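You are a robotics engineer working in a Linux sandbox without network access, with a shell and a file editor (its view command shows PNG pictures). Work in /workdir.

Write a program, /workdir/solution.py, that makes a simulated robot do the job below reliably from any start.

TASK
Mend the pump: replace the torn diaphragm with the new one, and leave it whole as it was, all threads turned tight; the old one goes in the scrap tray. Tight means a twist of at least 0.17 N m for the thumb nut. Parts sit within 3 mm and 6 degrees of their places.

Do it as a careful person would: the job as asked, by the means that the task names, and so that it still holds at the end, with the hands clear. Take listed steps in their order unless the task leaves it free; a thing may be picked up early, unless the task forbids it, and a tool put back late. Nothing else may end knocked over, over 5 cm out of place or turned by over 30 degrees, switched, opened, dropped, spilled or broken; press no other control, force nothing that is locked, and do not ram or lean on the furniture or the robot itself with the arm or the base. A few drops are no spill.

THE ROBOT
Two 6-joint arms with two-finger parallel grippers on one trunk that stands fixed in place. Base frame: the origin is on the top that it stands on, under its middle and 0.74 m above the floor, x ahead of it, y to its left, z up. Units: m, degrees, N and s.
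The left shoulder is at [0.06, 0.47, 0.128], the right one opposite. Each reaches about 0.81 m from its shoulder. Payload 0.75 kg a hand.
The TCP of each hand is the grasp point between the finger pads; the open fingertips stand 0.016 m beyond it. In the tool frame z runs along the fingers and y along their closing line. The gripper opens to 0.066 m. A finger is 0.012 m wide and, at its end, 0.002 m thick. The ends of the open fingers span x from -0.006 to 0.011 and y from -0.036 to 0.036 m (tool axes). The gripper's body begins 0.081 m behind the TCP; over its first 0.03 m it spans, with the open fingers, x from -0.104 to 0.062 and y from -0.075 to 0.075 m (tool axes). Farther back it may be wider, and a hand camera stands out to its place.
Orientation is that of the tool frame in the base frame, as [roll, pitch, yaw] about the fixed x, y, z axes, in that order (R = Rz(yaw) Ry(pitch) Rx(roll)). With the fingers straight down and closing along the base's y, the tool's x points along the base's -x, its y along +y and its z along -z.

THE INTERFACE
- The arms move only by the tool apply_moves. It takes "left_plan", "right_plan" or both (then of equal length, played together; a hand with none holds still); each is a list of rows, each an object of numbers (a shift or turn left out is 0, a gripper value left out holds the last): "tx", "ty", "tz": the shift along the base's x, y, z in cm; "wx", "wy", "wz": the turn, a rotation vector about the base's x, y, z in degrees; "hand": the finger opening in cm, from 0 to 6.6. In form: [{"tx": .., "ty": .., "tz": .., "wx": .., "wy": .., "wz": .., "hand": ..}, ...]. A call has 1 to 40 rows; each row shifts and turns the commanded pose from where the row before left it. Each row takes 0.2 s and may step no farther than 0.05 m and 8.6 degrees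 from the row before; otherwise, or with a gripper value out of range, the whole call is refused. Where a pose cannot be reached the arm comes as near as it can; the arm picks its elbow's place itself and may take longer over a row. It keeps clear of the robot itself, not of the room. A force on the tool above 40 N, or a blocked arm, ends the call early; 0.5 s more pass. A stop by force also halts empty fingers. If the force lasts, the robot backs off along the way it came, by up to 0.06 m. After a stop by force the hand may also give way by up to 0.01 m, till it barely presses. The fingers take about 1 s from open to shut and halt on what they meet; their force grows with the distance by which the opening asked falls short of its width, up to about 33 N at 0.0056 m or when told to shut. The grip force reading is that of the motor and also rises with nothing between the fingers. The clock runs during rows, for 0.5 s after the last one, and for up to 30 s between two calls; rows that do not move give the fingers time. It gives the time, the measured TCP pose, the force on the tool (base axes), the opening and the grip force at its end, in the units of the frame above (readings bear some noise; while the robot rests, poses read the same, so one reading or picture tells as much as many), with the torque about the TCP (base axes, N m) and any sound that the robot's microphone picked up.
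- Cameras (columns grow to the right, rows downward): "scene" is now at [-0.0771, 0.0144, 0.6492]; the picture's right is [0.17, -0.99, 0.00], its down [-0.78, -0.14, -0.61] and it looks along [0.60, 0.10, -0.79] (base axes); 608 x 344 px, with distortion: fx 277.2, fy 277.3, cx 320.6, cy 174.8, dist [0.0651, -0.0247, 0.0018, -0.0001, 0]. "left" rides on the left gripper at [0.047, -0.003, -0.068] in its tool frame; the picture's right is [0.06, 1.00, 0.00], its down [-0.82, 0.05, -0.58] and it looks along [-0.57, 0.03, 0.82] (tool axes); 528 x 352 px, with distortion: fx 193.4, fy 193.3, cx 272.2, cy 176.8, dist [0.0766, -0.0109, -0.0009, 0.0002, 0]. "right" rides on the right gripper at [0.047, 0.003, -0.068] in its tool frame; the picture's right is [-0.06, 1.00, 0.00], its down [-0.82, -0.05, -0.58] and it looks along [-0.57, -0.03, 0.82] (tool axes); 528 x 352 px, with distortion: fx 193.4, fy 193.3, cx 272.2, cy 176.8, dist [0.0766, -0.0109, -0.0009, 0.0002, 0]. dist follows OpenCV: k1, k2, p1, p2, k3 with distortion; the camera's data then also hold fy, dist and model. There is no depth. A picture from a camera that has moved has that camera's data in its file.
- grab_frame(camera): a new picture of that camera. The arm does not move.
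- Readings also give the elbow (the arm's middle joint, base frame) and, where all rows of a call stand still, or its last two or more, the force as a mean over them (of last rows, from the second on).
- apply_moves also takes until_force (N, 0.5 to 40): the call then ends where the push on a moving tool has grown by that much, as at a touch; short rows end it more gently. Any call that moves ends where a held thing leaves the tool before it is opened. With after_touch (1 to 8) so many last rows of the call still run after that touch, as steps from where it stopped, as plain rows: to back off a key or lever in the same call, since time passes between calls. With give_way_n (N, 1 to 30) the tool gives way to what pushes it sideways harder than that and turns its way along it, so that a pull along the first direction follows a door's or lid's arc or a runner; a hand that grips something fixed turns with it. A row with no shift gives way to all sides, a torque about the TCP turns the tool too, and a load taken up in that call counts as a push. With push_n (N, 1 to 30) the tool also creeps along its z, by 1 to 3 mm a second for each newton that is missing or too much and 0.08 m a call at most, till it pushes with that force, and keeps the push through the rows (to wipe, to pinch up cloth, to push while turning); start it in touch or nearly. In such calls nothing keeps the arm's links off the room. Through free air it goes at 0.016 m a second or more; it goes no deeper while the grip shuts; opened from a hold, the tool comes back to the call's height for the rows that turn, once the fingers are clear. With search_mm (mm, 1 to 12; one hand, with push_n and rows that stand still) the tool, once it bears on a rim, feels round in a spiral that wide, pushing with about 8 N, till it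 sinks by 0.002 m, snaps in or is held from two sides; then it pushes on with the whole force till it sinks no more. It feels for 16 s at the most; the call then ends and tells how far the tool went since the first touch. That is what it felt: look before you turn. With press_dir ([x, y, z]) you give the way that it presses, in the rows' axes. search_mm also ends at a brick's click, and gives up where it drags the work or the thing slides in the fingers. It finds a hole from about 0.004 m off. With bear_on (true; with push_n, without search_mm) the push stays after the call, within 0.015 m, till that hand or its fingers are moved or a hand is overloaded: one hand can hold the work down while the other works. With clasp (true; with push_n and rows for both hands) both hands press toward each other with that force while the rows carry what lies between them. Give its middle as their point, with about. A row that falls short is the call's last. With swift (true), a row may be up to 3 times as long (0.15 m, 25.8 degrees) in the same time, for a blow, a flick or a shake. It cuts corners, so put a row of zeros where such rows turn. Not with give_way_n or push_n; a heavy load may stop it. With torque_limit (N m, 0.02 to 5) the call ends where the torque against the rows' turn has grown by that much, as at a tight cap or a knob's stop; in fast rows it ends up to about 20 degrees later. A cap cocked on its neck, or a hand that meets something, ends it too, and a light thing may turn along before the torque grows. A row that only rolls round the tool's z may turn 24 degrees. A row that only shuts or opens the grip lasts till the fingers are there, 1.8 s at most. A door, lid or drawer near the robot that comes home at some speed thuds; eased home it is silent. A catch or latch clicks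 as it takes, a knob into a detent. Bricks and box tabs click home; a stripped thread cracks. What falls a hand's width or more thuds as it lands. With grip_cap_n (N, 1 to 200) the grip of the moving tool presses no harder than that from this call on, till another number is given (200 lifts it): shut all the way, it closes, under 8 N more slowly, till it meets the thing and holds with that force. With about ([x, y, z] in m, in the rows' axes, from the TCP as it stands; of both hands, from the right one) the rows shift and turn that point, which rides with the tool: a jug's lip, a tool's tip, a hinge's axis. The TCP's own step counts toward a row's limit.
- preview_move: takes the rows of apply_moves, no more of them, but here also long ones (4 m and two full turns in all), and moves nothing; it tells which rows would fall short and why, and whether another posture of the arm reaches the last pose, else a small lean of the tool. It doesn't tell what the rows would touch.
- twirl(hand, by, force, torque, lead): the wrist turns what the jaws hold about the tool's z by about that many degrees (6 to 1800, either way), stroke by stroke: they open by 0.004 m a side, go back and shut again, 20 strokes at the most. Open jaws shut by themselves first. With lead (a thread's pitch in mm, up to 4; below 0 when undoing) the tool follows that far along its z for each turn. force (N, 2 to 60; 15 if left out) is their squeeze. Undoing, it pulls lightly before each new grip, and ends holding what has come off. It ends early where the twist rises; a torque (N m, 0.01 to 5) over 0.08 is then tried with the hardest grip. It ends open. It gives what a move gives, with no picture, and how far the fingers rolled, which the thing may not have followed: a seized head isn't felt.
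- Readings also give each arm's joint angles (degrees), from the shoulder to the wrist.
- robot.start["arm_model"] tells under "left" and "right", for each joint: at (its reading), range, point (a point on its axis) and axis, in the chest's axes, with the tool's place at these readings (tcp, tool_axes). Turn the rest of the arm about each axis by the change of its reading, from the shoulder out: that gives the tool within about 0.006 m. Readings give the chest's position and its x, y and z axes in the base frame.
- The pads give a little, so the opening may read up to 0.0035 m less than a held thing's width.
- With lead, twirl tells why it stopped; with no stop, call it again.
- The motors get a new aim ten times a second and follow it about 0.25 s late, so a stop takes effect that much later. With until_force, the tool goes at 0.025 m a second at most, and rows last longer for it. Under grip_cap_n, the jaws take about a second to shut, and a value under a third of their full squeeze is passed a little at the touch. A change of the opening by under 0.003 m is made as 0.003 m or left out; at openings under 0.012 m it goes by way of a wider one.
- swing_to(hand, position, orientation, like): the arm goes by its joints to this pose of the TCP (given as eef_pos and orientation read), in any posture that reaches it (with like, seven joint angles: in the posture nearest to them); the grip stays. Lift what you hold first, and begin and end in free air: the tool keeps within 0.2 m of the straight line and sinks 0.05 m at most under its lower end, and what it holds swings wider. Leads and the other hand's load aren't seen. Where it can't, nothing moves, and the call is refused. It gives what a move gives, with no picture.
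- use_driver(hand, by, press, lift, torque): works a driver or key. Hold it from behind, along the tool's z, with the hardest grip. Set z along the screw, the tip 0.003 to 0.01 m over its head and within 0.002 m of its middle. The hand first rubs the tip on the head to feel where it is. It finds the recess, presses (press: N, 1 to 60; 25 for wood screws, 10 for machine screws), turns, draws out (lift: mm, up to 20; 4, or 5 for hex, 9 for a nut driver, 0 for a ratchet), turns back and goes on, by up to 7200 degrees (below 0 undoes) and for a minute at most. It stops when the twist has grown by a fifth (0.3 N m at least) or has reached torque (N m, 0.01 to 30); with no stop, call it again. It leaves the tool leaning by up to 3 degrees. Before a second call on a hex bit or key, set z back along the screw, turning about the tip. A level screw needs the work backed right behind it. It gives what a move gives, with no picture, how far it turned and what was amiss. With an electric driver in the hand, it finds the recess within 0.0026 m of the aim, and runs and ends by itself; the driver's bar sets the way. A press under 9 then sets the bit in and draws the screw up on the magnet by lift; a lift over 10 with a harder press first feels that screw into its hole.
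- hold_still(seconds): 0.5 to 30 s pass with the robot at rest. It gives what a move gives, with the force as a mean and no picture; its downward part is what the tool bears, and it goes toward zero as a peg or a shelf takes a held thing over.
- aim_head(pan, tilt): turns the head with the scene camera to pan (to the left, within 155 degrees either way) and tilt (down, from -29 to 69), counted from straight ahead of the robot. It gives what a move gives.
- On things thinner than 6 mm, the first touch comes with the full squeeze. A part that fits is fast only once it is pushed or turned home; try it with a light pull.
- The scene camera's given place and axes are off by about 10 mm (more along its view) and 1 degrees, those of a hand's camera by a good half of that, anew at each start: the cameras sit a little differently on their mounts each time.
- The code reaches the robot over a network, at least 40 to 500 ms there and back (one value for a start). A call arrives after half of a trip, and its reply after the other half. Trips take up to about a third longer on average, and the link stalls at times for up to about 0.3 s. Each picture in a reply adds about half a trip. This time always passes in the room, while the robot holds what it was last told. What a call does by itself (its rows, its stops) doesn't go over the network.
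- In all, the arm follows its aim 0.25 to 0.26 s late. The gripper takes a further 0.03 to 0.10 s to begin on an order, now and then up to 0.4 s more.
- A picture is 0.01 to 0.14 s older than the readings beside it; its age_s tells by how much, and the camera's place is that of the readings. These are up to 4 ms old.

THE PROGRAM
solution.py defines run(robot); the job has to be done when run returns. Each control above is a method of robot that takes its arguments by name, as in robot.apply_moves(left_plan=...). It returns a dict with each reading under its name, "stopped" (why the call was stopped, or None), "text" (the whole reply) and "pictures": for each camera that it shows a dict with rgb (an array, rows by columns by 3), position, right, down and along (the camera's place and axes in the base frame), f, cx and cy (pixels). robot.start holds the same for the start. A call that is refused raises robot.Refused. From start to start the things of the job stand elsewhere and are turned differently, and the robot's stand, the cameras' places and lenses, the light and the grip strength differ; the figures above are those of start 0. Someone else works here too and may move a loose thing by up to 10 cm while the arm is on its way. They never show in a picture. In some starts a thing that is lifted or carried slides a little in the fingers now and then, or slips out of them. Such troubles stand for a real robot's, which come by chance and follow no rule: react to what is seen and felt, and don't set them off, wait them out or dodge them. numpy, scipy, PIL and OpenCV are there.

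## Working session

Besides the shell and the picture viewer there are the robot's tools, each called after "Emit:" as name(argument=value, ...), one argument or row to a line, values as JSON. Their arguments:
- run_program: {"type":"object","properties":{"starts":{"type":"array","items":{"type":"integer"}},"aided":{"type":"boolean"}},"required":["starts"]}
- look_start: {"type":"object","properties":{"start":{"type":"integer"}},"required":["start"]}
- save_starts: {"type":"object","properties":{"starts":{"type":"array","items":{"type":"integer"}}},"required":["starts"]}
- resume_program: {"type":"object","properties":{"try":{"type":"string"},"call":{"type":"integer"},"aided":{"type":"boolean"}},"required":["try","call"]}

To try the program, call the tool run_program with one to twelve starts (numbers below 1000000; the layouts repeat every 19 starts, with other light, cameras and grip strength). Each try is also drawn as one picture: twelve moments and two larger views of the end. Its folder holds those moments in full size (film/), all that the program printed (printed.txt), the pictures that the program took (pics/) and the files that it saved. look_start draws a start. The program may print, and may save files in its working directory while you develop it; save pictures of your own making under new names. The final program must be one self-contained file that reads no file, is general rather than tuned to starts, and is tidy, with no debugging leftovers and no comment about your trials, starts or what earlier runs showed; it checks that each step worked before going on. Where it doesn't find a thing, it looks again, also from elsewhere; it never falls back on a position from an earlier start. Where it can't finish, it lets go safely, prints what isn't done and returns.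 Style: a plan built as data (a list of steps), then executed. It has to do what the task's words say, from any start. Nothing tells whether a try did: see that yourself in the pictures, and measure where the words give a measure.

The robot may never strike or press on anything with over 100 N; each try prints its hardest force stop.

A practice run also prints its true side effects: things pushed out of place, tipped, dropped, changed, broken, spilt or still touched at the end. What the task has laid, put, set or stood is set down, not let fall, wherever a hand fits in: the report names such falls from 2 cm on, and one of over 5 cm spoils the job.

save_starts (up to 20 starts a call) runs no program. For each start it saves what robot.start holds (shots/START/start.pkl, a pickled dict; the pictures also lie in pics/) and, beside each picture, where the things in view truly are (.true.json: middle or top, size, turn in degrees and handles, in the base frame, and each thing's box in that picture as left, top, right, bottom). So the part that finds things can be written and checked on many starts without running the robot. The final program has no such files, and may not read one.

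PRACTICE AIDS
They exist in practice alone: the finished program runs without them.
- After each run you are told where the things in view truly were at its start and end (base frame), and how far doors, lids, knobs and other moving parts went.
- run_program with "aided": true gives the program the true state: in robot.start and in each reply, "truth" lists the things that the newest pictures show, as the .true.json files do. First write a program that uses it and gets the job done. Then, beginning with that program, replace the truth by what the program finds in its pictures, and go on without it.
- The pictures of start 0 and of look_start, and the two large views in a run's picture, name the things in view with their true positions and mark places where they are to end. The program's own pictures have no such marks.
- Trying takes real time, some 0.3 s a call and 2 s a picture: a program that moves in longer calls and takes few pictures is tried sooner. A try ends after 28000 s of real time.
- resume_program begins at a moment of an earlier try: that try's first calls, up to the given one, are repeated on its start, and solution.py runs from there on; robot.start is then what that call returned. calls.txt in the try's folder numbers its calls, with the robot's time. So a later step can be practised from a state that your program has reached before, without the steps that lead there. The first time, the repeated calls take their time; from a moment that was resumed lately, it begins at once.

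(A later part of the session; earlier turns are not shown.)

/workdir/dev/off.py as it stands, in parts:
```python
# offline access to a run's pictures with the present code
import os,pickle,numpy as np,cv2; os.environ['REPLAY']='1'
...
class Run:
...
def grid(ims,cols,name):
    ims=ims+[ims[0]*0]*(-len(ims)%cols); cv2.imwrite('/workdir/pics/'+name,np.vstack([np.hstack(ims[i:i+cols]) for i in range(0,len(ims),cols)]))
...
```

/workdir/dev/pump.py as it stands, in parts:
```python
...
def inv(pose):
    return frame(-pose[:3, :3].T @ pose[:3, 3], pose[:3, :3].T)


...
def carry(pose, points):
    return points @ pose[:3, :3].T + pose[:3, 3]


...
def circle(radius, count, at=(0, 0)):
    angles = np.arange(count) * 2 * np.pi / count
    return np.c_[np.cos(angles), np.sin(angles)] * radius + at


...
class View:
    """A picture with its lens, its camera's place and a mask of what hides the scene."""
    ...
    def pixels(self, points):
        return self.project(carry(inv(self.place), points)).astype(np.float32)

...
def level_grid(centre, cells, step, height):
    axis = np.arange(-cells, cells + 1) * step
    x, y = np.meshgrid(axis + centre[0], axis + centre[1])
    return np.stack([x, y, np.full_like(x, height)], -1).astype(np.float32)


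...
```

Emit:
run_program(
  starts=[0,1,2,3,5,6,7,8,9,10,225,231],
  aided=true,
)

```text
start 0: the program ran to its end; ended at 1543 s after 879 calls; force stops 0; side effects: none; picture: runs/048_start0/film.png
truly, at the start (base frame, m): new diaphragm middle [0.237, -0.078, 0.006], turned 163.0 degrees; valve head middle [0.152, 0.095, 0.124], turned 45.0 degrees; thumb nut middle [0.152, 0.069, 0.146], turned 45.0 degrees; thumb nut middle [0.152, 0.122, 0.146], turned 45.0 degrees; torn diaphragm middle [0.152, 0.095, 0.104], turned 45.0 degrees; mend scrap top [0.401, 0.158, 0.004], turned 76.0 degrees; scrap tray middle [0.401, 0.158, 0.015], turned 76.0 degrees
truly, at the end (base frame, m): new diaphragm middle [0.237, -0.078, 0.006], turned 163.0 degrees; valve head middle [0.152, 0.095, 0.124], turned 45.0 degrees; thumb nut middle [0.304, 0.308, 0.009], turned -106.0 degrees; thumb nut middle [0.152, 0.122, 0.146], turned 45.0 degrees; torn diaphragm middle [0.152, 0.095, 0.104], turned 45.0 degrees; mend scrap top [0.401, 0.158, 0.004], turned 76.0 degrees
[109] DROP path [([294.0, 110.0, 11.0], 90), ([152.0, 122.0, 146.0], 0)]
[138] back: the fingers stopped short on the way down
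[225] RESULT True 116
[236] DROP pump [([178.0, -3.0, 9.0], 180), ([152.0, 122.0, 146.0], 0)]
[275] back: the first nut slipped out of the fingers
[341] RESULT True 105
[353] DROP pump [([162.0, -283.0, 9.0], 180), ([152.0, 122.0, 146.0], 0)]
[447] back: the first nut slipped out of the fingers
[544] RESULT True 191
[548] DROP path [([265.0, 227.0, 9.0], 0), ([152.0, 122.0, 146.0], 0)]
[572] RESULT True 24
[576] DROP path [([222.0, 257.0, 9.0], 0), ([152.0, 122.0, 146.0], 0)]
[604] RESULT True 28
[609] DROP low [([253.0, 259.0, 9.0], 0), ([152.0, 122.0, 146.0], 0)]
[637] RESULT True 28
[641] DROP path [([231.0, 206.0, 11.0], 90), ([152.0, 122.0, 146.0], 0)]
[688] back: the first nut does not lie as it did
[746] back: the first nut slipped out of the fingers
[810] back: the first nut slipped out of the fingers
[837] RESULT True 196
[841] DROP low [([304.0, 309.0, 9.0], 0), ([152.0, 122.0, 146.0], 0)]
[866] RESULT True 25
calls 879 real 1054 s {'aim_head': 9, 'grab_frame': 115, 'swing_to': 3, 'apply_moves': 805, 'hold_still': 8} cpu 85

start 1: the program ran to its end; ended at 1241 s after 713 calls; force stops 0; side effects: none; picture: runs/048_start1/film.png
truly, at the start (base frame, m): new diaphragm middle [0.266, -0.128, 0.006], turned -29.0 degrees; valve head middle [0.152, 0.095, 0.124], turned 45.0 degrees; thumb nut middle [0.152, 0.069, 0.146], turned 45.0 degrees; thumb nut middle [0.152, 0.122, 0.146], turned 45.0 degrees; torn diaphragm middle [0.152, 0.095, 0.104], turned 45.0 degrees; mend scrap top [0.18, 0.277, 0.004], turned 15.0 degrees; scrap tray middle [0.18, 0.277, 0.015], turned 15.0 degrees
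truly, at the end (base frame, m): new diaphragm middle [0.266, -0.128, 0.006], turned -29.0 degrees; valve head middle [0.152, 0.095, 0.124], turned 45.0 degrees; thumb nut middle [0.357, 0.135, 0.009], turned -134.0 degrees; thumb nut middle [0.152, 0.122, 0.146], turned 45.0 degrees; torn diaphragm middle [0.152, 0.095, 0.104], turned 45.0 degrees; mend scrap top [0.18, 0.277, 0.004], turned 15.0 degrees; scrap tray middle [0.18, 0.277, 0.015], turned 15.0 degrees
[117] DROP path [([317.0, 128.0, 9.0], 0), ([152.0, 122.0, 146.0], 0)]
[146] RESULT True 29
[150] DROP path [([228.0, 111.0, 21.0], 0), ([152.0, 122.0, 146.0], 0)]
[181] back: the first nut does not lie between the fingers
[231] RESULT True 81
[243] DROP stud [([152.0, 69.0, 151.0], 0), ([152.0, 122.0, 146.0], 0)]
[264] back: the first nut does not come loose
[286] back: the first nut does not come loose
[303] back: the first nut does not come loose
[340] RESULT True 97
[345] DROP path [([368.0, 214.0, 11.0], 90), ([152.0, 122.0, 146.0], 0)]
[411] RESULT True 66
[415] DROP path [([279.0, 163.0, 9.0], 0), ([152.0, 122.0, 146.0], 0)]
[441] RESULT True 26
[453] DROP stud [([152.0, 69.0, 151.0], 0), ([152.0, 122.0, 146.0], 0)]
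[481] RESULT True 28
[490] DROP pump [([70.0, -139.0, 11.0], 90), ([152.0, 122.0, 146.0], 0)]
[571] RESULT True 81
[584] DROP stud [([144.0, 81.0, 149.0], 46), ([152.0, 122.0, 146.0], 0)]
[699] RESULT True 115
calls 713 real 836 s {'aim_head': 9, 'grab_frame': 80, 'swing_to': 1, 'apply_moves': 668, 'hold_still': 8} cpu 53

start 2: the program ran to its end; ended at 1322 s after 520 calls; force stops 1, the hardest at 40 N; side effects: none; picture: runs/048_start2/film.png
truly, at the start (base frame, m): new diaphragm middle [0.284, -0.072, 0.006], turned 11.0 degrees; valve head middle [0.152, 0.095, 0.124], turned 45.0 degrees; thumb nut middle [0.152, 0.069, 0.146], turned 45.0 degrees; thumb nut middle [0.152, 0.122, 0.146], turned 45.0 degrees; torn diaphragm middle [0.152, 0.095, 0.104], turned 45.0 degrees; mend scrap top [0.365, 0.251, 0.004], turned 26.0 degrees; scrap tray middle [0.365, 0.251, 0.015], turned 26.0 degrees
truly, at the end (base frame, m): new diaphragm middle [0.284, -0.072, 0.006], turned 11.0 degrees; valve head middle [0.152, 0.095, 0.124], turned 45.0 degrees; thumb nut middle [0.449, -0.013, 0.009], turned -18.0 degrees; thumb nut middle [0.152, 0.122, 0.146], turned 45.0 degrees; torn diaphragm middle [0.152, 0.095, 0.104], turned 45.0 degrees; mend scrap top [0.365, 0.251, 0.004], turned 26.0 degrees
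[127] DROP path [([320.0, 94.0, 9.0], 0), ([152.0, 122.0, 146.0], 0)]
[151] RESULT True 24
[156] DROP low [([338.0, 95.0, 9.0], 0), ([152.0, 122.0, 146.0], 0)]
[178] RESULT True 22
[182] DROP path [([296.0, 95.0, 9.0], 0), ([152.0, 122.0, 146.0], 0)]
[206] RESULT True 24
[212] DROP low [([336.0, 95.0, 9.0], 0), ([152.0, 122.0, 146.0], 0)]
[235] RESULT True 23
[244] DROP stud [([68.0, -83.0, 11.0], 90), ([152.0, 122.0, 146.0], 0)]
[337] RESULT True 93
[342] DROP path [([449.0, -13.0, 9.0], 180), ([152.0, 122.0, 146.0], 0)]
[449] back: the first nut is not where it was
[486] back: the left arm was stopped: stopped in row 19 (left hand): the arm was blocked (hand on something outside); the commanded pose is now the measured one
[500] back: the left arm was stopped: stopped in row 35 (left hand): the arm was blocked (hand on something outside); the commanded pose is now the measured one
[510] back: the first nut is not where it was
[510] RESULT False 168
[511] first: the left arm was stopped: stopped in row 39 (left hand): the arm was blocked (forearm on something outside); the commanded pose is now the measured one
[514] first: the left arm was stopped: stopped in row 6 (left hand): the arm was blocked (forearm on something outside); the commanded pose is now the measured one
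[517] first: the left arm was stopped: stopped in row 6 (left hand): the arm was blocked (forearm on something outside); the commanded pose is now the measured one
[520] first: the left arm was stopped: stopped in row 6 (left hand): the force on the tool passed its limit at 40 N (the readings are from after the stop); the commanded pose is now the measured one
calls 520 real 990 s {'aim_head': 17, 'grab_frame': 81, 'swing_to': 3, 'apply_moves': 648, 'hold_still': 6} cpu 187

start 3: the program ran to its end; ended at 857 s after 447 calls; force stops 0; side effects: none; picture: runs/048_start3/film.png
truly, at the start (base frame, m): new diaphragm middle [0.104, 0.146, 0.006], turned 156.0 degrees; valve head middle [0.131, 0.046, 0.124], turned -135.0 degrees; thumb nut middle [0.131, 0.072, 0.146], turned -135.0 degrees; thumb nut middle [0.131, 0.02, 0.146], turned -135.0 degrees; torn diaphragm middle [0.131, 0.046, 0.104], turned -135.0 degrees; mend scrap top [0.084, -0.127, 0.004], turned -164.0 degrees; repair leaflet middle [0.441, 0.163, 0.133], turned -149.0 degrees
truly, at the end (base frame, m): new diaphragm middle [0.104, 0.146, 0.006], turned 156.0 degrees; valve head middle [0.131, 0.046, 0.124], turned -135.0 degrees; thumb nut middle [0.149, 0.06, 0.149], turned 53.0 degrees; thumb nut middle [0.17, 0.132, 0.009], turned -102.0 degrees; torn diaphragm middle [0.131, 0.046, 0.104], turned -135.0 degrees; mend scrap top [0.084, -0.127, 0.004], turned -164.0 degrees; repair leaflet middle [0.441, 0.163, 0.133], turned -149.0 degrees
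[125] DROP low [([215.0, 231.0, 9.0], 0), ([131.0, 20.0, 146.0], 0)]
[154] RESULT True 29
[161] DROP pump [([-11.0, 143.0, 11.0], 90), ([131.0, 20.0, 146.0], 0)]
[183] back: the fingers missed the first nut
[263] RESULT True 102
[276] DROP stud [([149.0, 60.0, 149.0], 90), ([131.0, 20.0, 146.0], 0)]
[290] back: the fingers stopped short on the way down
[299] back: the fingers stopped short on the way down
[310] back: the fingers stopped short on the way down
[319] back: the fingers stopped short on the way down
[319] RESULT False 43
[398] DROP path [([149.0, 60.0, 149.0], 90), ([170.0, 132.0, 9.0], 0)]
[411] back: no hand can get at the second nut
[422] back: no hand can get at the second nut
[433] back: no hand can get at the second nut
[444] back: no hand can get at the second nut
[444] RESULT False 46
calls 447 real 609 s {'aim_head': 8, 'grab_frame': 44, 'swing_to': 1, 'apply_moves': 469, 'hold_still': 4} cpu 61

start 5: the program ran to its end; ended at 901 s after 387 calls; force stops 0; side effects: none; picture: runs/048_start5/film.png
truly, at the start (base frame, m): new diaphragm middle [0.061, 0.242, 0.006], turned -70.0 degrees; valve head middle [0.131, 0.046, 0.124], turned -135.0 degrees; thumb nut middle [0.131, 0.072, 0.146], turned -135.0 degrees; thumb nut middle [0.131, 0.02, 0.146], turned -135.0 degrees; torn diaphragm middle [0.131, 0.046, 0.104], turned -135.0 degrees; mend scrap top [0.06, -0.184, 0.004], turned -103.0 degrees; repair leaflet middle [0.432, 0.177, 0.133], turned -137.0 degrees
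truly, at the end (base frame, m): new diaphragm middle [0.061, 0.242, 0.006], turned -70.0 degrees; valve head middle [0.131, 0.046, 0.124], turned -136.0 degrees; thumb nut middle [0.113, 0.144, 0.011], turned 131.0 degrees; thumb nut middle [0.058, -0.016, 0.011], turned 127.0 degrees; torn diaphragm middle [0.131, 0.046, 0.104], turned -136.0 degrees; mend scrap top [0.06, -0.184, 0.004], turned -103.0 degrees; repair leaflet middle [0.432, 0.177, 0.133], turned -137.0 degrees
[111] DROP path [([182.0, 155.0, 9.0], 0), ([131.0, 20.0, 146.0], 0)]
[135] RESULT True 24
[145] DROP pump [([113.0, 144.0, 11.0], 90), ([131.0, 20.0, 146.0], 0)]
[163] back: no hand can get at the first nut
[174] back: no hand can get at the first nut
[185] back: no hand can get at the first nut
[196] back: no hand can get at the first nut
[196] RESULT False 51
[271] DROP path [([113.0, 144.0, 11.0], 90), ([211.0, 195.0, 9.0], 0)]
[297] RESULT True 26
[304] DROP stud [([113.0, 144.0, 11.0], 90), ([118.0, 15.0, 149.0], 104)]
[340] back: no hand can get at the second nut
[354] back: no hand can get at the second nut
[369] back: no hand can get at the second nut
[384] back: no hand can get at the second nut
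[384] RESULT False 80
calls 387 real 635 s {'aim_head': 8, 'grab_frame': 49, 'swing_to': 1, 'apply_moves': 474, 'hold_still': 5} cpu 68

start 6: the program ran to its end; ended at 1557 s after 682 calls; force stops 0; side effects: none; picture: runs/048_start6/film.png
truly, at the start (base frame, m): new diaphragm middle [0.114, -0.035, 0.006], turned 14.0 degrees; valve head middle [0.152, 0.095, 0.124], turned 45.0 degrees; thumb nut middle [0.152, 0.069, 0.146], turned 45.0 degrees; thumb nut middle [0.152, 0.122, 0.146], turned 45.0 degrees; torn diaphragm middle [0.152, 0.095, 0.104], turned 45.0 degrees; mend scrap top [0.263, 0.371, 0.004], turned 71.0 degrees; scrap tray middle [0.263, 0.371, 0.015], turned 71.0 degrees
truly, at the end (base frame, m): new diaphragm middle [0.114, -0.035, 0.006], turned 14.0 degrees; valve head middle [0.152, 0.095, 0.124], turned 45.0 degrees; thumb nut middle [0.052, -0.071, 0.009], turned -1.0 degrees; thumb nut middle [-0.01, 0.121, 0.009], turned 47.0 degrees; torn diaphragm middle [0.152, 0.095, 0.104], turned 45.0 degrees; mend scrap top [0.263, 0.371, 0.004], turned 71.0 degrees; scrap tray middle [0.263, 0.371, 0.015], turned 71.0 degrees
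[126] DROP low [([336.0, 135.0, 9.0], 0), ([152.0, 122.0, 146.0], 0)]
[148] RESULT True 22
[152] DROP path [([349.0, 242.0, 11.0], 46), ([152.0, 122.0, 146.0], 0)]
[209] RESULT True 57
[221] DROP pump [([154.0, 38.0, 21.0], 0), ([152.0, 122.0, 146.0], 0)]
[290] RESULT True 69
[298] DROP pump [([120.0, 45.0, 21.0], 0), ([152.0, 122.0, 146.0], 0)]
[370] RESULT True 72
[374] DROP path [([270.0, 121.0, 9.0], 0), ([152.0, 122.0, 146.0], 0)]
[399] RESULT True 25
[410] DROP pump [([52.0, -71.0, 9.0], 180), ([152.0, 122.0, 146.0], 0)]
[447] back: the right arm was stopped: out of reach
[464] back: the right arm was stopped: out of reach
[481] back: the right arm was stopped: out of reach
[498] back: the right arm was stopped: out of reach
[498] RESULT False 88
[586] DROP path [([52.0, -71.0, 9.0], 180), ([276.0, 123.0, 9.0], 0)]
[610] RESULT True 24
[616] DROP pump [([52.0, -71.0, 9.0], 180), ([-10.0, 121.0, 9.0], 0)]
[640] back: no hand can get at the second nut
[653] back: no hand can get at the second nut
[666] back: no hand can get at the second nut
[679] back: no hand can get at the second nut
[679] RESULT False 63
calls 682 real 1022 s {'aim_head': 10, 'grab_frame': 88, 'swing_to': 4, 'apply_moves': 797, 'hold_still': 8} cpu 88

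start 7: the program ran to its end; ended at 1221 s after 689 calls; force stops 0; side effects: none; picture: runs/048_start7/film.png
truly, at the start (base frame, m): new diaphragm middle [0.295, -0.285, 0.006], turned 62.0 degrees; valve head middle [0.09, -0.075, 0.124], turned 90.0 degrees; thumb nut middle [0.109, -0.093, 0.146], turned 90.0 degrees; thumb nut middle [0.072, -0.056, 0.146], turned 90.0 degrees; torn diaphragm middle [0.09, -0.075, 0.104], turned 90.0 degrees; mend scrap top [0.13, 0.137, 0.004], turned 78.0 degrees
truly, at the end (base frame, m): new diaphragm middle [0.295, -0.285, 0.006], turned 62.0 degrees; valve head middle [0.09, -0.075, 0.124], turned 90.0 degrees; thumb nut middle [-0.076, -0.356, 0.011], turned 98.0 degrees; thumb nut middle [0.251, -0.158, 0.009], turned 64.0 degrees; torn diaphragm middle [0.09, -0.075, 0.104], turned 90.0 degrees; mend scrap top [0.13, 0.137, 0.004], turned 78.0 degrees
[114] DROP pump [([209.0, -35.0, 11.0], 90), ([71.0, -56.0, 146.0], 0)]
[178] RESULT True 64
[182] DROP path [([213.0, -120.0, 9.0], 0), ([71.0, -56.0, 146.0], 0)]
[206] RESULT True 24
[212] DROP low [([251.0, -158.0, 9.0], 0), ([71.0, -56.0, 146.0], 0)]
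[237] RESULT True 25
[241] DROP low [([251.0, -157.0, 9.0], 0), ([71.0, -56.0, 146.0], 0)]
[265] RESULT True 24
[269] DROP path [([239.0, -151.0, 9.0], 0), ([71.0, -56.0, 146.0], 0)]
[296] RESULT True 27
[303] DROP stud [([-4.0, -234.0, 9.0], 180), ([71.0, -56.0, 146.0], 0)]
[383] back: the first nut does not lie as it did
[451] RESULT True 148
[456] DROP low []
[489] back: the right arm was stopped: out of reach
[501] back: the right arm was stopped: out of reach
[504] back: the right arm was stopped: out of reach
[544] back: the right arm was stopped: out of reach
[544] RESULT False 88
[652] DROP low [([-76.0, -356.0, 11.0], 90), ([250.0, -157.0, 9.0], 0)]
[676] RESULT True 24
calls 689 real 836 s {'aim_head': 9, 'grab_frame': 83, 'swing_to': 4, 'apply_moves': 659, 'hold_still': 8} cpu 54

start 8: the program ran to its end; ended at 1185 s after 651 calls; force stops 0; side effects: none; picture: runs/048_start8/film.png
truly, at the start (base frame, m): new diaphragm middle [0.004, 0.13, 0.006], turned -78.0 degrees; valve head middle [0.131, 0.046, 0.124], turned -135.0 degrees; thumb nut middle [0.131, 0.072, 0.146], turned -135.0 degrees; thumb nut middle [0.131, 0.02, 0.146], turned -135.0 degrees; torn diaphragm middle [0.131, 0.046, 0.104], turned -135.0 degrees; mend scrap top [0.051, -0.17, 0.004], turned -160.0 degrees; repair leaflet middle [0.509, 0.125, 0.133], turned -118.0 degrees
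truly, at the end (base frame, m): new diaphragm middle [0.004, 0.13, 0.006], turned -78.0 degrees; valve head middle [0.131, 0.046, 0.124], turned -135.0 degrees; thumb nut middle [0.185, 0.211, 0.009], turned -102.0 degrees; thumb nut middle [0.131, 0.02, 0.146], turned -135.0 degrees; torn diaphragm middle [0.131, 0.046, 0.104], turned -135.0 degrees; mend scrap top [0.051, -0.17, 0.004], turned -160.0 degrees
[119] DROP stud [([131.0, 72.0, 151.0], 0), ([131.0, 20.0, 146.0], 0)]
[172] RESULT True 53
[177] DROP path [([154.0, 119.0, 21.0], 0), ([131.0, 20.0, 146.0], 0)]
[235] RESULT True 58
[239] DROP path [([182.0, 199.0, 9.0], 0), ([131.0, 20.0, 146.0], 0)]
[265] RESULT True 26
[275] DROP stud [([74.0, 112.0, 11.0], 90), ([131.0, 20.0, 146.0], 0)]
[395] RESULT True 120
[399] DROP low [([184.0, 209.0, 9.0], 0), ([131.0, 20.0, 146.0], 0)]
[431] RESULT True 32
[432] go: the first nut slipped out of the fingers
[471] DROP stud [([131.0, 72.0, 151.0], 0), ([131.0, 20.0, 146.0], 0)]
[512] RESULT True 41
[518] DROP low [([182.0, 216.0, 10.0], 40), ([131.0, 20.0, 146.0], 0)]
[580] RESULT True 62
[593] DROP stud [([131.0, 72.0, 151.0], 0), ([131.0, 20.0, 146.0], 0)]
[635] RESULT True 42
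calls 651 real 789 s {'aim_head': 9, 'grab_frame': 74, 'swing_to': 2, 'apply_moves': 641, 'hold_still': 8} cpu 41

start 9: the program ran to its end; ended at 1492 s after 755 calls; force stops 0; side effects: none; picture: runs/048_start9/film.png
truly, at the start (base frame, m): new diaphragm middle [0.234, 0.174, 0.006], turned -29.0 degrees; valve head middle [0.152, 0.095, 0.124], turned 45.0 degrees; thumb nut middle [0.152, 0.069, 0.146], turned 45.0 degrees; thumb nut middle [0.152, 0.122, 0.146], turned 45.0 degrees; torn diaphragm middle [0.152, 0.095, 0.104], turned 45.0 degrees; mend scrap top [0.303, 0.307, 0.004], turned 30.0 degrees; scrap tray middle [0.303, 0.307, 0.015], turned 30.0 degrees
truly, at the end (base frame, m): new diaphragm middle [0.234, 0.174, 0.006], turned -29.0 degrees; valve head middle [0.152, 0.095, 0.124], turned 45.0 degrees; thumb nut middle [0.23, 0.081, 0.012], turned -95.0 degrees; thumb nut middle [0.374, 0.129, 0.009], turned 155.0 degrees; torn diaphragm middle [0.152, 0.095, 0.104], turned 45.0 degrees; mend scrap top [0.303, 0.307, 0.004], turned 30.0 degrees; scrap tray middle [0.303, 0.307, 0.015], turned 30.0 degrees
[128] DROP stud [([149.0, 89.0, 149.0], 90), ([152.0, 122.0, 146.0], 0)]
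[173] back: the first nut does not lie between the fingers
[273] RESULT True 145
[277] DROP path [([375.0, 118.0, 9.0], 0), ([152.0, 122.0, 146.0], 0)]
[299] RESULT True 22
[305] DROP pump [([143.0, -24.0, 10.0], 43), ([152.0, 122.0, 146.0], 0)]
[385] RESULT True 80
[389] DROP path [([299.0, 108.0, 9.0], 0), ([152.0, 122.0, 146.0], 0)]
[412] RESULT True 23
[417] DROP low [([375.0, 119.0, 9.0], 0), ([152.0, 122.0, 146.0], 0)]
[446] RESULT True 29
[453] DROP pump [([230.0, 81.0, 12.0], 94), ([152.0, 122.0, 146.0], 0)]
[472] back: no hand can get at the first nut
[487] back: no hand can get at the first nut
[502] back: no hand can get at the first nut
[517] back: no hand can get at the first nut
[517] RESULT False 64
[605] DROP low [([230.0, 81.0, 12.0], 94), ([374.0, 124.0, 9.0], 0)]
[636] RESULT True 31
[640] DROP path [([230.0, 81.0, 12.0], 94), ([290.0, 149.0, 9.0], 180)]
[742] RESULT True 102
calls 755 real 980 s {'aim_head': 9, 'grab_frame': 90, 'swing_to': 1, 'apply_moves': 781, 'hold_still': 8} cpu 66

start 10: the program ran to its end; ended at 1145 s after 477 calls; force stops 0; side effects: none; picture: runs/048_start10/film.png
truly, at the start (base frame, m): new diaphragm middle [0.192, -0.14, 0.006], turned -63.0 degrees; valve head middle [0.152, 0.095, 0.124], turned 45.0 degrees; thumb nut middle [0.152, 0.069, 0.146], turned 45.0 degrees; thumb nut middle [0.152, 0.122, 0.146], turned 45.0 degrees; torn diaphragm middle [0.152, 0.095, 0.104], turned 45.0 degrees; mend scrap top [0.351, 0.267, 0.004], turned 18.0 degrees; scrap tray middle [0.351, 0.267, 0.015], turned 18.0 degrees
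truly, at the end (base frame, m): 
[111] DROP low [([349.0, 130.0, 9.0], 0), ([152.0, 122.0, 146.0], 0)]
[134] RESULT True 23
[138] DROP path [([234.0, -56.0, 11.0], 90), ([152.0, 122.0, 146.0], 0)]
[221] RESULT True 83
[232] DROP pump [([34.0, 187.0, 11.0], 90), ([152.0, 122.0, 146.0], 0)]
[249] back: no hand can get at the first nut
[254] back: no hand can get at the first nut
[259] back: no hand can get at the first nut
[264] back: no hand can get at the first nut
[264] RESULT False 32
[340] DROP pump [([34.0, 187.0, 11.0], 90), ([151.0, 88.0, 147.0], 0)]
[378] RESULT True 38
[382] DROP path []
[408] back: the left arm was stopped: stopped in row 36 (left hand): the arm was blocked; the commanded pose is now the measured one
[422] back: the left arm was stopped: stopped in row 36 (left hand): the arm was blocked (hand on something outside); the commanded pose is now the measured one
[465] back: the left arm was stopped: stopped in row 28 (left hand): the arm was blocked (hand on something outside); the commanded pose is now the measured one
[474] back: the left arm was stopped: stopped in row 17 (left hand): the arm was blocked (hand on something outside); the commanded pose is now the measured one
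[474] RESULT False 92
calls 477 real 820 s {'aim_head': 14, 'grab_frame': 68, 'swing_to': 3, 'apply_moves': 585, 'hold_still': 5} cpu 110

start 225: the program ran to its end; ended at 1396 s after 741 calls; force stops 0; side effects: none; picture: runs/048_start225/film.png
truly, at the start (base frame, m): new diaphragm middle [0.276, -0.174, 0.006], turned 122.0 degrees; valve head middle [0.09, -0.075, 0.124], turned 90.0 degrees; thumb nut middle [0.108, -0.094, 0.146], turned 90.0 degrees; thumb nut middle [0.071, -0.057, 0.146], turned 90.0 degrees; torn diaphragm middle [0.09, -0.075, 0.104], turned 90.0 degrees; mend scrap top [0.136, 0.101, 0.004], turned 91.0 degrees
truly, at the end (base frame, m): new diaphragm middle [0.276, -0.174, 0.006], turned 122.0 degrees; valve head middle [0.09, -0.075, 0.124], turned 90.0 degrees; thumb nut middle [0.382, 0.157, 0.011], turned 174.0 degrees; thumb nut middle [0.142, -0.204, 0.009], turned -95.0 degrees; torn diaphragm middle [0.09, -0.075, 0.104], turned 90.0 degrees; mend scrap top [0.136, 0.101, 0.004], turned 91.0 degrees
[113] DROP stud [([108.0, -94.0, 151.0], 0), ([71.0, -57.0, 146.0], 0)]
[137] back: the first nut does not come loose
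[154] back: the first nut does not come loose
[193] RESULT True 80
[201] DROP pump [([382.0, 157.0, 11.0], 90), ([71.0, -57.0, 146.0], 0)]
[231] back: the first nut does not lie as it did
[241] back: the first nut does not lie as it did
[250] back: the first nut does not lie as it did
[260] back: the first nut does not lie as it did
[260] RESULT False 59
[344] DROP path [([382.0, 157.0, 11.0], 90), ([127.0, -164.0, 9.0], 0)]
[415] RESULT True 71
[427] DROP stud [([382.0, 157.0, 11.0], 90), ([69.0, -54.0, 153.0], 33)]
[460] RESULT True 33
[466] DROP path [([382.0, 157.0, 11.0], 90), ([134.0, -188.0, 9.0], 0)]
[494] RESULT True 28
[498] DROP path [([382.0, 157.0, 11.0], 90), ([140.0, -203.0, 9.0], 0)]
[525] RESULT True 27
[529] DROP low [([382.0, 157.0, 11.0], 90), ([142.0, -203.0, 9.0], 0)]
[555] RESULT True 26
[566] DROP pump [([382.0, 157.0, 11.0], 90), ([80.0, -67.0, 149.0], 90)]
[599] back: the second nut does not lie as it did
[612] back: the second nut is not where it was
[727] RESULT True 161
calls 741 real 940 s {'aim_head': 9, 'grab_frame': 82, 'swing_to': 1, 'apply_moves': 753, 'hold_still': 8} cpu 66

start 231: the program ran to its end; ended at 1579 s after 748 calls; force stops 0; side effects: none; picture: runs/048_start231/film.png
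truly, at the start (base frame, m): new diaphragm middle [0.104, 0.146, 0.006], turned 156.0 degrees; valve head middle [0.131, 0.046, 0.124], turned -135.0 degrees; thumb nut middle [0.131, 0.072, 0.146], turned -135.0 degrees; thumb nut middle [0.131, 0.02, 0.146], turned -135.0 degrees; torn diaphragm middle [0.131, 0.046, 0.104], turned -135.0 degrees; mend scrap top [0.084, -0.127, 0.004], turned -164.0 degrees; repair leaflet middle [0.441, 0.163, 0.133], turned -149.0 degrees
truly, at the end (base frame, m): new diaphragm middle [0.104, 0.146, 0.006], turned 156.0 degrees; valve head middle [0.131, 0.046, 0.124], turned -135.0 degrees; thumb nut middle [0.311, -0.007, 0.014], turned 153.0 degrees; thumb nut middle [0.07, -0.052, 0.011], turned 38.0 degrees; torn diaphragm middle [0.131, 0.046, 0.104], turned -135.0 degrees; mend scrap top [0.084, -0.127, 0.004], turned -164.0 degrees; repair leaflet middle [0.441, 0.163, 0.133], turned -149.0 degrees
[116] DROP low [([207.0, 249.0, 9.0], 0), ([131.0, 20.0, 146.0], 0)]
[150] RESULT True 34
[162] DROP stud [([311.0, -7.0, 14.0], 90), ([131.0, 20.0, 146.0], 0)]
[180] back: the fingers missed the first nut
[286] back: the first nut is not where it was
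[311] back: the right arm was stopped: out of reach
[327] back: the left arm was stopped: out of reach
[327] RESULT False 165
[455] DROP low [([311.0, -7.0, 14.0], 90), ([287.0, 299.0, 9.0], 0)]
[492] RESULT True 37
[504] DROP pump [([311.0, -7.0, 14.0], 90), ([28.0, 211.0, 11.0], 90)]
[617] RESULT True 113
[622] DROP low [([311.0, -7.0, 14.0], 90), ([205.0, 248.0, 9.0], 0)]
[660] RESULT True 38
[672] DROP stud [([311.0, -7.0, 14.0], 90), ([70.0, -52.0, 11.0], 90)]
[697] back: no hand can get at the second nut
[711] back: no hand can get at the second nut
[729] back: no hand can get at the second nut
[746] back: no hand can get at the second nut
[746] RESULT False 74
calls 748 real 1019 s {'aim_head': 17, 'grab_frame': 86, 'swing_to': 3, 'apply_moves': 795, 'hold_still': 6} cpu 87
```

```bash
cd /workdir && grep -v "search" runs/048_start2/trace.txt | awk '$1>=342 && $1<=520' | cut -c1-200 | head -230
```

```text
 342 !! DROP path [([449.0, -13.0, 9.0], 180), ([152.0, 122.0, 146.0], 0)]
 342 STEP back
 342 > recover
 343 > fetch first nut left
 343 > find first nut [238.4  90.6 197.5] y120.0 l0.4
 343 > sight left first nut
 343     route left [array([268., 147., 108.])]
 345     route left [array([269., 148., 140.]), array([198.,  20., 167.])]
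 348     route left [array([319.,  54., 167.])]
 351       lie 1 [125.9 102.7 138. ] y0.0 l0.0
 351       fit#66 q0.37 [ 3.8  1.1  0.5 -0.8  1.2  0. ]
 351     track first nut None None
 351     route left [array([295., 477., 334.])]
 354 > sight right first nut
 354     route right [array([394., -61., 109.])]
 356       lie 1 [452.8 -15.5  17. ] y180.0 l180.0
 356       fit#67 q0.85 [-0.1 -0.7 -1.1 -0.   1.7  0. ]
 356     track first nut [452.9 -16.   17.8] y180.0 l178.7 [1.0]
 356     confirm first nut False
 356 > sight left first nut
 356     route right [array([ 299., -464.,  334.])]
 357     route left [array([-109.,  586.,  110.])]
 360       lie 1 [  5.2 674.2   0. ] y0.0 l0.0
 360       fit#68 q0.00 [0. 0. 0. 0. 0. 0.]
 360     track first nut None None
 360       lie 1 [-28.8 674.2   0. ] y0.0 l0.0
 360       fit#69 q0.00 [0. 0. 0. 0. 0. 0.]
 360     track first nut None None
 360       lie 1 [-38.  666.8  12. ] y-75.0 l90.0
 360       fit#70 q0.31 [ 0.5  1.3 -0.3  2.2 -0.7  0. ]
 360     track first nut None None
 360     route left [array([-196.,  531.,  169.])]
 363       lie 1 [-73.9 583.    4.4] y30.0 l45.0
 363       fit#71 q0.76 [-3.5  3.6 -3.5 -6.5  4.   3.7]
 363     track first nut [-79.4 584.1   3.5] y34.1 l48.2 [0.0]
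 363     route left [array([-39., 654., 170.])]
 366       lie 1 [-211.1  651.8    0. ] y0.0 l0.0
 366       fit#72 q0.35 [ 0.3  0.7 -0.  -0.2 -0.2 -0. ]
 366     track first nut None None
 366       lie 1 [-198.4  679.5   12. ] y-75.0 l90.0
 366       fit#73 q0.36 [-0.2 -0.8 -0.9 -4.1  1.   0. ]
 366     track first nut None None
 366       lie 1 [-150.6  705.3    4.4] y135.0 l45.0
 366       fit#74 q0.68 [ 1.1  5.9 -1.2  0.1 17.7 -0.1]
 366     track first nut [-153.7  701.5    4.1] y135.2 l60.5 [0.0]
 366     confirm first nut False
 366     route left [array([295., 477., 334.])]
 372 > sight left first nut
 372     route left [array([-224.,  372.,  330.]), array([-257.,  360.,  108.])]
 375       lie 1 [-465.9  253.5    0. ] y0.0 l0.0
 375       fit#75 q0.59 [ 1.2 -0.9 -0.2 -0.3 -0.5  0. ]
 375     track first nut None None
 375       lie 1 [-327.   405.3    0. ] y0.0 l0.0
 375       fit#76 q0.00 [0. 0. 0. 0. 0. 0.]
 375     track first nut None None
 375       lie 1 [-398.4  321.3    4.4] y150.0 l45.0
 375       fit#77 q0.43 [-1.7  6.4 -1.1  0.9  2.5 -0.5]
 375     track first nut None None
 375     route left [array([-312.,  271.,  168.])]
 377       lie 1 [-255.8  468.3    0. ] y0.0 l0.0
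 377       fit#78 q0.59 [ 5.3 -0.4  0.2  0.2 -0.3  0. ]
 377     track first nut None None
 377       lie 1 [-387.3  355.2    0. ] y0.0 l0.0
 377       fit#79 q0.56 [ 2.5  4.3  0.1  0.1  0.3 -0. ]
 377     track first nut None None
 377       lie 1 [-415.7  305.     4.4] y135.0 l45.0
 377       fit#80 q0.72 [ 1.8 -1.5 -0.8  0.8 11.9 -0.5]
 377     track first nut [-414.6  306.1    3.8] y134.5 l55.1 [0.0]
 377     route left [array([-362.,  378.,  167.])]
 379       lie 1 [-521.5  393.     0. ] y0.0 l0.0
 379       fit#81 q0.43 [ 1.8  5.1 -0.5 -0.7 -0.2 -0. ]
 379     track first nut None None
 379       lie 1 [-503.2  422.1   12. ] y-60.0 l90.0
 379       fit#82 q0.44 [  0.2  -4.1  -2.4 -11.6  14.    0.1]
 379     track first nut None None
 379       lie 1 [-463.7  463.8   12. ] y-45.0 l90.0
 379       fit#83 q0.77 [ 2.2  0.5 -2.5  1.  19.2  0. ]
 379     track first nut [-464.5  465.7   10.9] y133.9 l107.7 [0.0]
 379     confirm first nut False
 379 > sight right first nut
 379     route left [array([-233.,  406.,  330.]), array([295., 477., 334.])]
 381     route right [array([  30., -598.,  109.])]
 383       lie 1 [  80.5 -709.2    0. ] y0.0 l0.0
 383       fit#84 q0.48 [ 0.4 -2.1  0.4  0.4  1.3  0. ]
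 383     track first nut None None
 383     route right [array([-118., -602.,  169.])]
 385       lie 1 [ -17.  -657.1    0. ] y0.0 l0.0
 385       fit#85 q0.68 [ 1.   3.1  0.1  0.2 -0.1  0. ]
 385     track first nut [ -16.  -654.2    0. ] y-0.0 l0.0 [0.0]
 385     route right [array([  37., -577.,  169.])]
 387       lie 1 [ -34.8 -774.7    4.4] y-45.0 l45.0
 387       fit#86 q0.52 [-1.  -1.5 -1.7  2.7  3.8 -1.5]
 387     track first nut None None
 387       lie 1 [  26.2 -727.5    0. ] y0.0 l0.0
 387       fit#87 q0.45 [ 6.9  4.8 -0.6 -0.1 -0.   0. ]
 387     track first nut None None
 387       lie 1 [   0.2 -740.4    4.4] y-45.0 l45.0
 387       fit#88 q0.44 [-0.6  9.7 -1.9  2.6  4.  -1.5]
 387     track first nut None None
 387     route right [array([  69., -698.,  169.])]
 389     confirm first nut False
 389     route right [array([ 299., -464.,  334.])]
 394 > sight left first nut
 394     route left [array([-223.,  371.,  330.]), array([-334.,  333.,  168.])]
 397       lie 1 [-534.5  301.2    0. ] y0.0 l0.0
 397       fit#89 q0.44 [-1.1 -1.2  0.2  0.1 -0.1  0. ]
 397     track first nut None None
 397       lie 1 [-415.5  400.2    4.4] y135.0 l45.0
 397       fit#90 q0.71 [ 1.8  1.  -1.7  0.  14.6  0. ]
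 397     track first nut [-415.3  399.5    3.5] y135.2 l57.0 [0.0]
 397     confirm first nut False
 397 > sight left first nut
 397     route left [array([-223.,  371.,  330.]), array([272., 258., 330.]), array([381., 147., 107.])]
 401       lie 1 [450.6 -18.6  17. ] y180.0 l180.0
 401       fit#91 q0.87 [-0.3 -0.5 -0.3  1.1 -0.6 -0. ]
 401     track first nut [450.9 -19.2  17.2] y-180.0 l179.1 [0.91]
 401     confirm first nut False
 401 > sight left first nut
 401     route left [array([276., 274., 109.])]
 403 > sight left first nut
 403     route left [array([157., 301., 110.])]
 405 > sight left first nut
 405     route left [array([ 48., 144., 108.])]
 407 > sight right first nut
 407     route left [array([ 49., 143., 210.]), array([295., 477., 334.])]
 409     route right [array([ 148., -112.,  109.])]
 411 > sight right first nut
 411     route right [array([ 291., -103.,  109.])]
 413 > sight left first nut
 413     route right [array([ 299., -464.,  334.])]
 414     route left [array([456., 169., 217.])]
 416       lie 1 [451. -19.  17.] y180.0 l180.0
 416       fit#92 q0.85 [ 0.2 -0.5  0.9 -0.8  0.9  0. ]
 416     track first nut [450.8 -19.1  16.7] y-180.0 l179.2 [1.0]
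 416     confirm first nut False
 416 > sight left first nut
 416     route left [array([462., 326., 107.])]
 418 > sight left first nut
 418     route left [array([284., 422., 109.])]
 420 > sight left first nut
 420     route left [array([155., 470., 111.])]
 422 > sight left first nut
 422     route left [array([ 91., 368., 260.]), array([ 91., 368., 221.])]
 425 > sight left first nut
 425     route left [array([ 28., 165., 219.])]
 427 > sight right first nut
 427     route left [array([295., 477., 334.])]
 428     route right [array([  12., -174.,  220.]), array([   6., -139.,  109.])]
 431 > sight right first nut
 431     route right [array([  99., -280.,  109.]), array([  99., -280.,  109.])]
 434 > sight right first nut
 434     route right [array([ 291., -257.,  109.])]
 436       lie 1 [ 345.4 -327.1    4.4] y-30.0 l45.0
 436       fit#93 q0.78 [-0.7  2.6 -2.  12.1 10.8 -6.9]
 436     track first nut [ 345.  -323.8    3.4] y-38.0 l55.3 [0.0]
 436     route right [array([ 297., -396.,  169.])]
 438       lie 1 [ 446.3 -402.     4.4] y-45.0 l45.0
 438       fit#94 q0.37 [ 2.   0.3  1.2  1.8  1.7 -1. ]
 438     track first nut None None
 438       lie 1 [ 416.4 -431.2    4.4] y-45.0 l45.0
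 438       fit#95 q0.65 [ 0.3 -0.7 -1.7 -1.3 15.5  0.7]
 438     track first nut [ 414.7 -431.5    4.1] y-43.7 l57.1 [0.0]
 438     route right [array([ 420., -364.,  169.])]
 440     confirm first nut False
 440 > sight right first nut
 440     route right [array([ 463., -135.,  109.])]
 442       lie 1 [452.1 -18.6   0. ] y0.0 l0.0
 442       fit#96 q0.79 [ 0.3  2.1 -2.4  2.7 -3.3  0. ]
 442     track first nut [452.1 -17.9  -1. ] y-0.0 l2.9 [0.0]
 442     route right [array([359., -17., 169.])]
 444       lie 2 [454.  -16.4  17. ] y180.0 l180.0
 444       fit#97 q0.78 [-0.6  0.2  1.7 -0.5  1.3  0. ]
 444     track first nut [454.  -16.2  16.5] y-180.0 l179.2 [1.0]
 444     confirm first nut True
 444 > take_up first nut left
 444 > sight right first nut
 444     route right [array([423., -62., 109.])]
 446       lie 3 [452.6 -15.2  17. ] y180.0 l180.0
 446       fit#98 q0.80 [-0.3  0.2 -0.   0.8  1.   0. ]
 446     track first nut [452.9 -15.   17. ] y180.0 l179.0 [1.0]
 446     confirm first nut False
 446 > sight left first nut
 446     route right [array([ 299., -464.,  334.])]
 447     route left [array([410.,  71., 166.])]
 449       lie 4 [451.1 -18.5  17. ] y180.0 l180.0
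 449       fit#99 q0.76 [-0.7 -0.6  1.9 -1.4  1.7 -0. ]
 449     track first nut [451.4 -18.4  16.4] y-180.0 l178.6 [1.0]
 449     confirm first nut False
 449 !! back: the first nut is not where it was
 449 > recover
 450 > fetch first nut left
 450 > find first nut [454.  -16.2  16.5] y-180.0 l179.2
 450 > sight right first nut
 450     route left [array([295., 477., 334.])]
 451     route right [array([423., -62., 109.])]
 453       lie 1 [452.7 -15.1  17. ] y180.0 l180.0
 453       fit#100 q0.77 [-0.6  1.1  2.2  1.6  1.7  0. ]
 453     track first nut [453.1 -14.4  15.8] y180.0 l178.3 [1.0]
 453     confirm first nut False
 453     route right [array([ 299., -464.,  334.])]
 456 > sight right first nut
 456     route right [array([394., -61., 108.])]
 458       lie 2 [453.  -15.4  17. ] y180.0 l180.0
 458       fit#101 q0.85 [-0.9  0.8  0.7 -0.4  1.6  0. ]
 458     track first nut [453.8 -14.7  16.5] y-180.0 l178.8 [1.0]
 458     confirm first nut False
 458 > sight left first nut
 458     route right [array([ 299., -464.,  334.])]
 459     route left [array([-145.,  549.,  109.])]
 461       lie 1 [-62.3 580.8   4.4] y30.0 l45.0
 461       fit#102 q0.72 [-0.9  0.8 -3.7 -9.6  7.3  5.3]
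 461     track first nut [-66.7 579.7   3.8] y36.3 l51.6 [0.0]
 461     route left [array([ 18., 571., 171.])]
 463       lie 1 [-89.1 607.2   4.4] y135.0 l45.0
 463       fit#103 q0.73 [ 0.1 -0.1 -1.2 -0.6  9.6  0.3]
 463     track first nut [-87.8 607.1   4.2] y135.9 l51.9 [0.0]
 463     route left [array([-70., 661., 169.])]
 465       lie 1 [-191.5  727.2    4.4] y180.0 l45.0
 465       fit#104 q0.50 [ 0.8 -3.5  0.4 -0.3  0.8  0.2]
 465     track first nut None None
 465       lie 1 [ 66.8 709.8  12. ] y90.0 l90.0
 465       fit#105 q0.38 [ 0.6  4.1  6.5 -4.1  0.7 -0. ]
 465     track first nut None None
 465     confirm first nut False
 465     route left [array([-95., 638., 169.])]
 467       lie 1 [-231.2  712.    12. ] y-45.0 l90.0
 467       fit#106 q0.48 [ 0.1 -3.6 -2.4  0.2  3.8  0. ]
 467     track first nut None None
 467     route left [array([295., 477., 334.])]
 473 > sight right first nut
```

```bash
cd /workdir && grep -v "search" runs/048_start10/trace.txt | awk '$1>=378 && $1<=425' | cut -c1-200 | head -100
```

```text
 378       fit#88 q1.00 [ 0.2  0.   0.1 -0.  -0.1  0. ]
 378     grip [ 1.9  0.  21.3  0.   0.3 -0. ] gap 0.023 square True world [151.4  89.4 178.2] y-90.0 l0.6
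 378 !! RESULT True 38
 378 STEP go
 378 > fetch second nut left
 378     route left [array([348., 127., 164.])]
 380    SOUND ['heard: thud']
 382 !! DROP path []
 382 STEP back
 382 > recover
 383 > fetch second nut left
 383 > find second nut [349.3 129.5 143.2] y-60.1 l0.3
 383 > sight left second nut
 383     route left [array([321., 177., 110.])]
 385       lie 1 [238.8 117.6  24. ] y180.0 l90.0
 385       fit#89 q0.38 [-0.1  2.2  1.1  3.7  1.9  0. ]
 385     track second nut None None
 385       lie 1 [221.6 121.   24. ] y-45.0 l90.0
 385       fit#90 q0.38 [-0.3  1.3 -0.6 -2.1 -0.5  0. ]
 385     track second nut None None
 385       lie 1 [178.1 179.2  12. ] y0.0 l0.0
 385       fit#91 q0.00 [0. 0. 0. 0. 0. 0.]
 385     track second nut None None
 385     route left [array([271.,  84., 170.])]
 387       lie 1 [204.4  95.4  24. ] y-45.0 l90.0
 387       fit#92 q0.61 [-0.1  0.5  1.5 -0.4  7.1  0. ]
 387     track second nut [205.8  94.6  23.9] y135.3 l96.7 [0.0]
 387     route left [array([205., 184., 170.])]
 389       lie 1 [216.7 115.7  12. ] y0.0 l0.0
 389       fit#93 q0.36 [ 7.9  4.4 -0.2 -0.5  0.3  0. ]
 389     track second nut None None
 389       lie 1 [168.1 170.1  12. ] y0.0 l0.0
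 389       fit#94 q0.38 [ 1.9  4.2 -0.6 -1.2 -0.5  0. ]
 389     track second nut None None
 389       lie 1 [159.7 164.8  12. ] y0.0 l0.0
 389       fit#95 q0.27 [ 3.7  3.1 -0.2 -0.8 -0.7  0. ]
 389     track second nut None None
 389     route left [array([127.,  49., 210.]), array([127.,  49., 170.])]
 392       lie 1 [ 88.9 100.9  24. ] y-30.0 l90.0
 392       fit#96 q0.53 [-0.2  7.9  2.2 -0.1  1.7 -0. ]
 392     track second nut None None
 392       lie 1 [116.6 104.   24. ] y135.0 l90.0
 392       fit#97 q0.53 [-0.   2.4  0.4  0.9 -3.6 -0. ]
 392     track second nut None None
 392       lie 1 [128.3 101.2 138. ] y0.0 l0.0
 392       fit#98 q0.00 [0. 0. 0. 0. 0. 0.]
 392     track second nut None None
 392     confirm second nut False
 392     route left [array([127.,  50., 210.]), array([427., 174., 170.])]
 395       lie 1 [126.3  96.  150. ] y0.0 l90.0
 395       fit#99 q0.60 [-0.3  2.1  5.4  0.3 -0.3 -0. ]
 395     track second nut [129.6  97.3 149.7] y0.0 l89.9 [0.08]
 395     route left [array([ 84., 175., 210.]), array([ 84., 175., 170.])]
 398       lie 1 [89.3 95.7 12. ] y0.0 l0.0
 398       fit#100 q0.46 [ 4.2  5.7 -0.4 -0.2  0.3  0. ]
 398     track second nut None None
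 398       lie 1 [161.3 168.3  12. ] y0.0 l0.0
 398       fit#101 q0.41 [-3.   5.5  0.1 -0.4 -0.4 -0. ]
 398     track second nut None None
 398       lie 1 [91.  84.7 12. ] y0.0 l0.0
 398       fit#102 q0.41 [ 1.5  4.9 -0.2 -0.3  0.3  0. ]
 398     track second nut None None
 398     route left [array([112.,  87., 210.]), array([112.,  87., 170.])]
 401       lie 1 [146.6 137.8  24. ] y120.0 l90.0
 401       fit#103 q0.38 [-0.1  3.9 -5.1  9.3  0.1  0. ]
 401     track second nut None None
 401       lie 1 [159.6 170.4  24. ] y-90.0 l90.0
 401       fit#104 q0.34 [-0.2  4.8  3.2 -7.5  0.4  0.1]
 401     track second nut None None
 401       lie 1 [ 98.8 114.4  24. ] y-45.0 l90.0
 401       fit#105 q0.75 [-0.3 13.4  4.1 -0.3 -0.   0. ]
 401     track second nut [110.9 120.8  24.3] y-44.8 l90.0 [0.0]
 401     confirm second nut False
 401     route left [array([112.,  88., 210.]), array([300., 470., 335.])]
 405 > sight left second nut
 405     route left [array([490., 157., 110.])]
 407       lie 1 [533.  125.5  17. ] y180.0 l180.0
 407       fit#106 q0.73 [-0.2  0.7 -0.  -1.6  2.3 -0. ]
 407     track second nut [533.  126.2  17.2] y-180.0 l178.1 [1.0]
 407     confirm second nut False
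 407 > sight left second nut
 407     route left [array([-132.,  585.,  110.])]
 408    STOPPED apply_moves stopped in row 36 (left hand): the arm was blocked; the commanded pose is now the measured one
 408 !! back: the left arm was stopped: stopped in row 36 (left hand): the arm was blocked; the commanded pose is now the measured one
 408 > recover
 410 > fetch second nut left
 410 > find second nut [349.3 129.5 143.2] y-60.1 l0.3
 410 > sight left second nut
 410     route left [array([322., 177., 110.])]
 412       lie 1 [223.8 124.7  24. ] y-60.0 l90.0
 412       fit#107 q0.37 [-2.   0.  -0.8 -0.3  0.9 -0. ]
 412     track second nut None None
 412       lie 1 [223.1 124.2  24. ] y-60.0 l90.0
 412       fit#108 q0.38 [-1.   0.8 -0.4  0.6 -0.5 -0. ]
 412     track second nut None None
 412       lie 1 [177.4 181.4  12. ] y0.0 l0.0
 412       fit#109 q0.00 [0. 0. 0. 0. 0. 0.]
 412     track second nut None None
 412     route left [array([271.,  84., 170.])]
 414       lie 1 [199.5 130.6  12. ] y0.0 l0.0
```

```bash
cd /workdir/dev && cat > t48.py <<'P'
from off import *
import sys
ims=[]
for name in sys.argv[2:]:
    R=Run(name); views=[View(R.start['pictures']['scene'])]+[View(r['pictures']['scene']) for n,k,r in R.L[:20] if n=='grab_frame' and k['camera']=='scene']
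    g=level_grid((0.1,0),160,0.005,0.0); tot=0; cnt=0
    for v in views:
        px=v.pixels(g); front=(carry(inv(v.place),g)[...,2]>0.05)
        sh=cv2.remap(np.ones((v.height,v.width),np.float32),px,None,cv2.INTER_NEAREST)*front
        tot=tot+sh[...,None]*cv2.remap(v.image,px,None,cv2.INTER_LINEAR); cnt=cnt+sh
    im=(tot/np.maximum(cnt,1)[...,None]).astype(np.uint8)[...,::-1].copy()
    for x,y,b in R.free:
        if b>0.03: cv2.circle(im,(int((x-0.1)/0.005+160),int(y/0.005+160)),0,(255,255,255),-1)
    for p in ((0,0),(0.06,0.47),(0.06,-0.47)): cv2.circle(im,(int((p[0]-0.1)/0.005+160),int(p[1]/0.005+160)),4,(0,0,255),-1)
    im=cv2.resize(np.ascontiguousarray(im.transpose(1,0,2)[::-1,::-1]),None,fx=1.5,fy=1.5); cv2.putText(im,name,(5,18),0,0.6,(255,255,0),2); ims.append(im)
grid(ims,3,sys.argv[1])
P
python t48.py a.png 048_start2 048_start10 048_start3 048_start7 048_start8 048_start231
```

```text
(no output)
```

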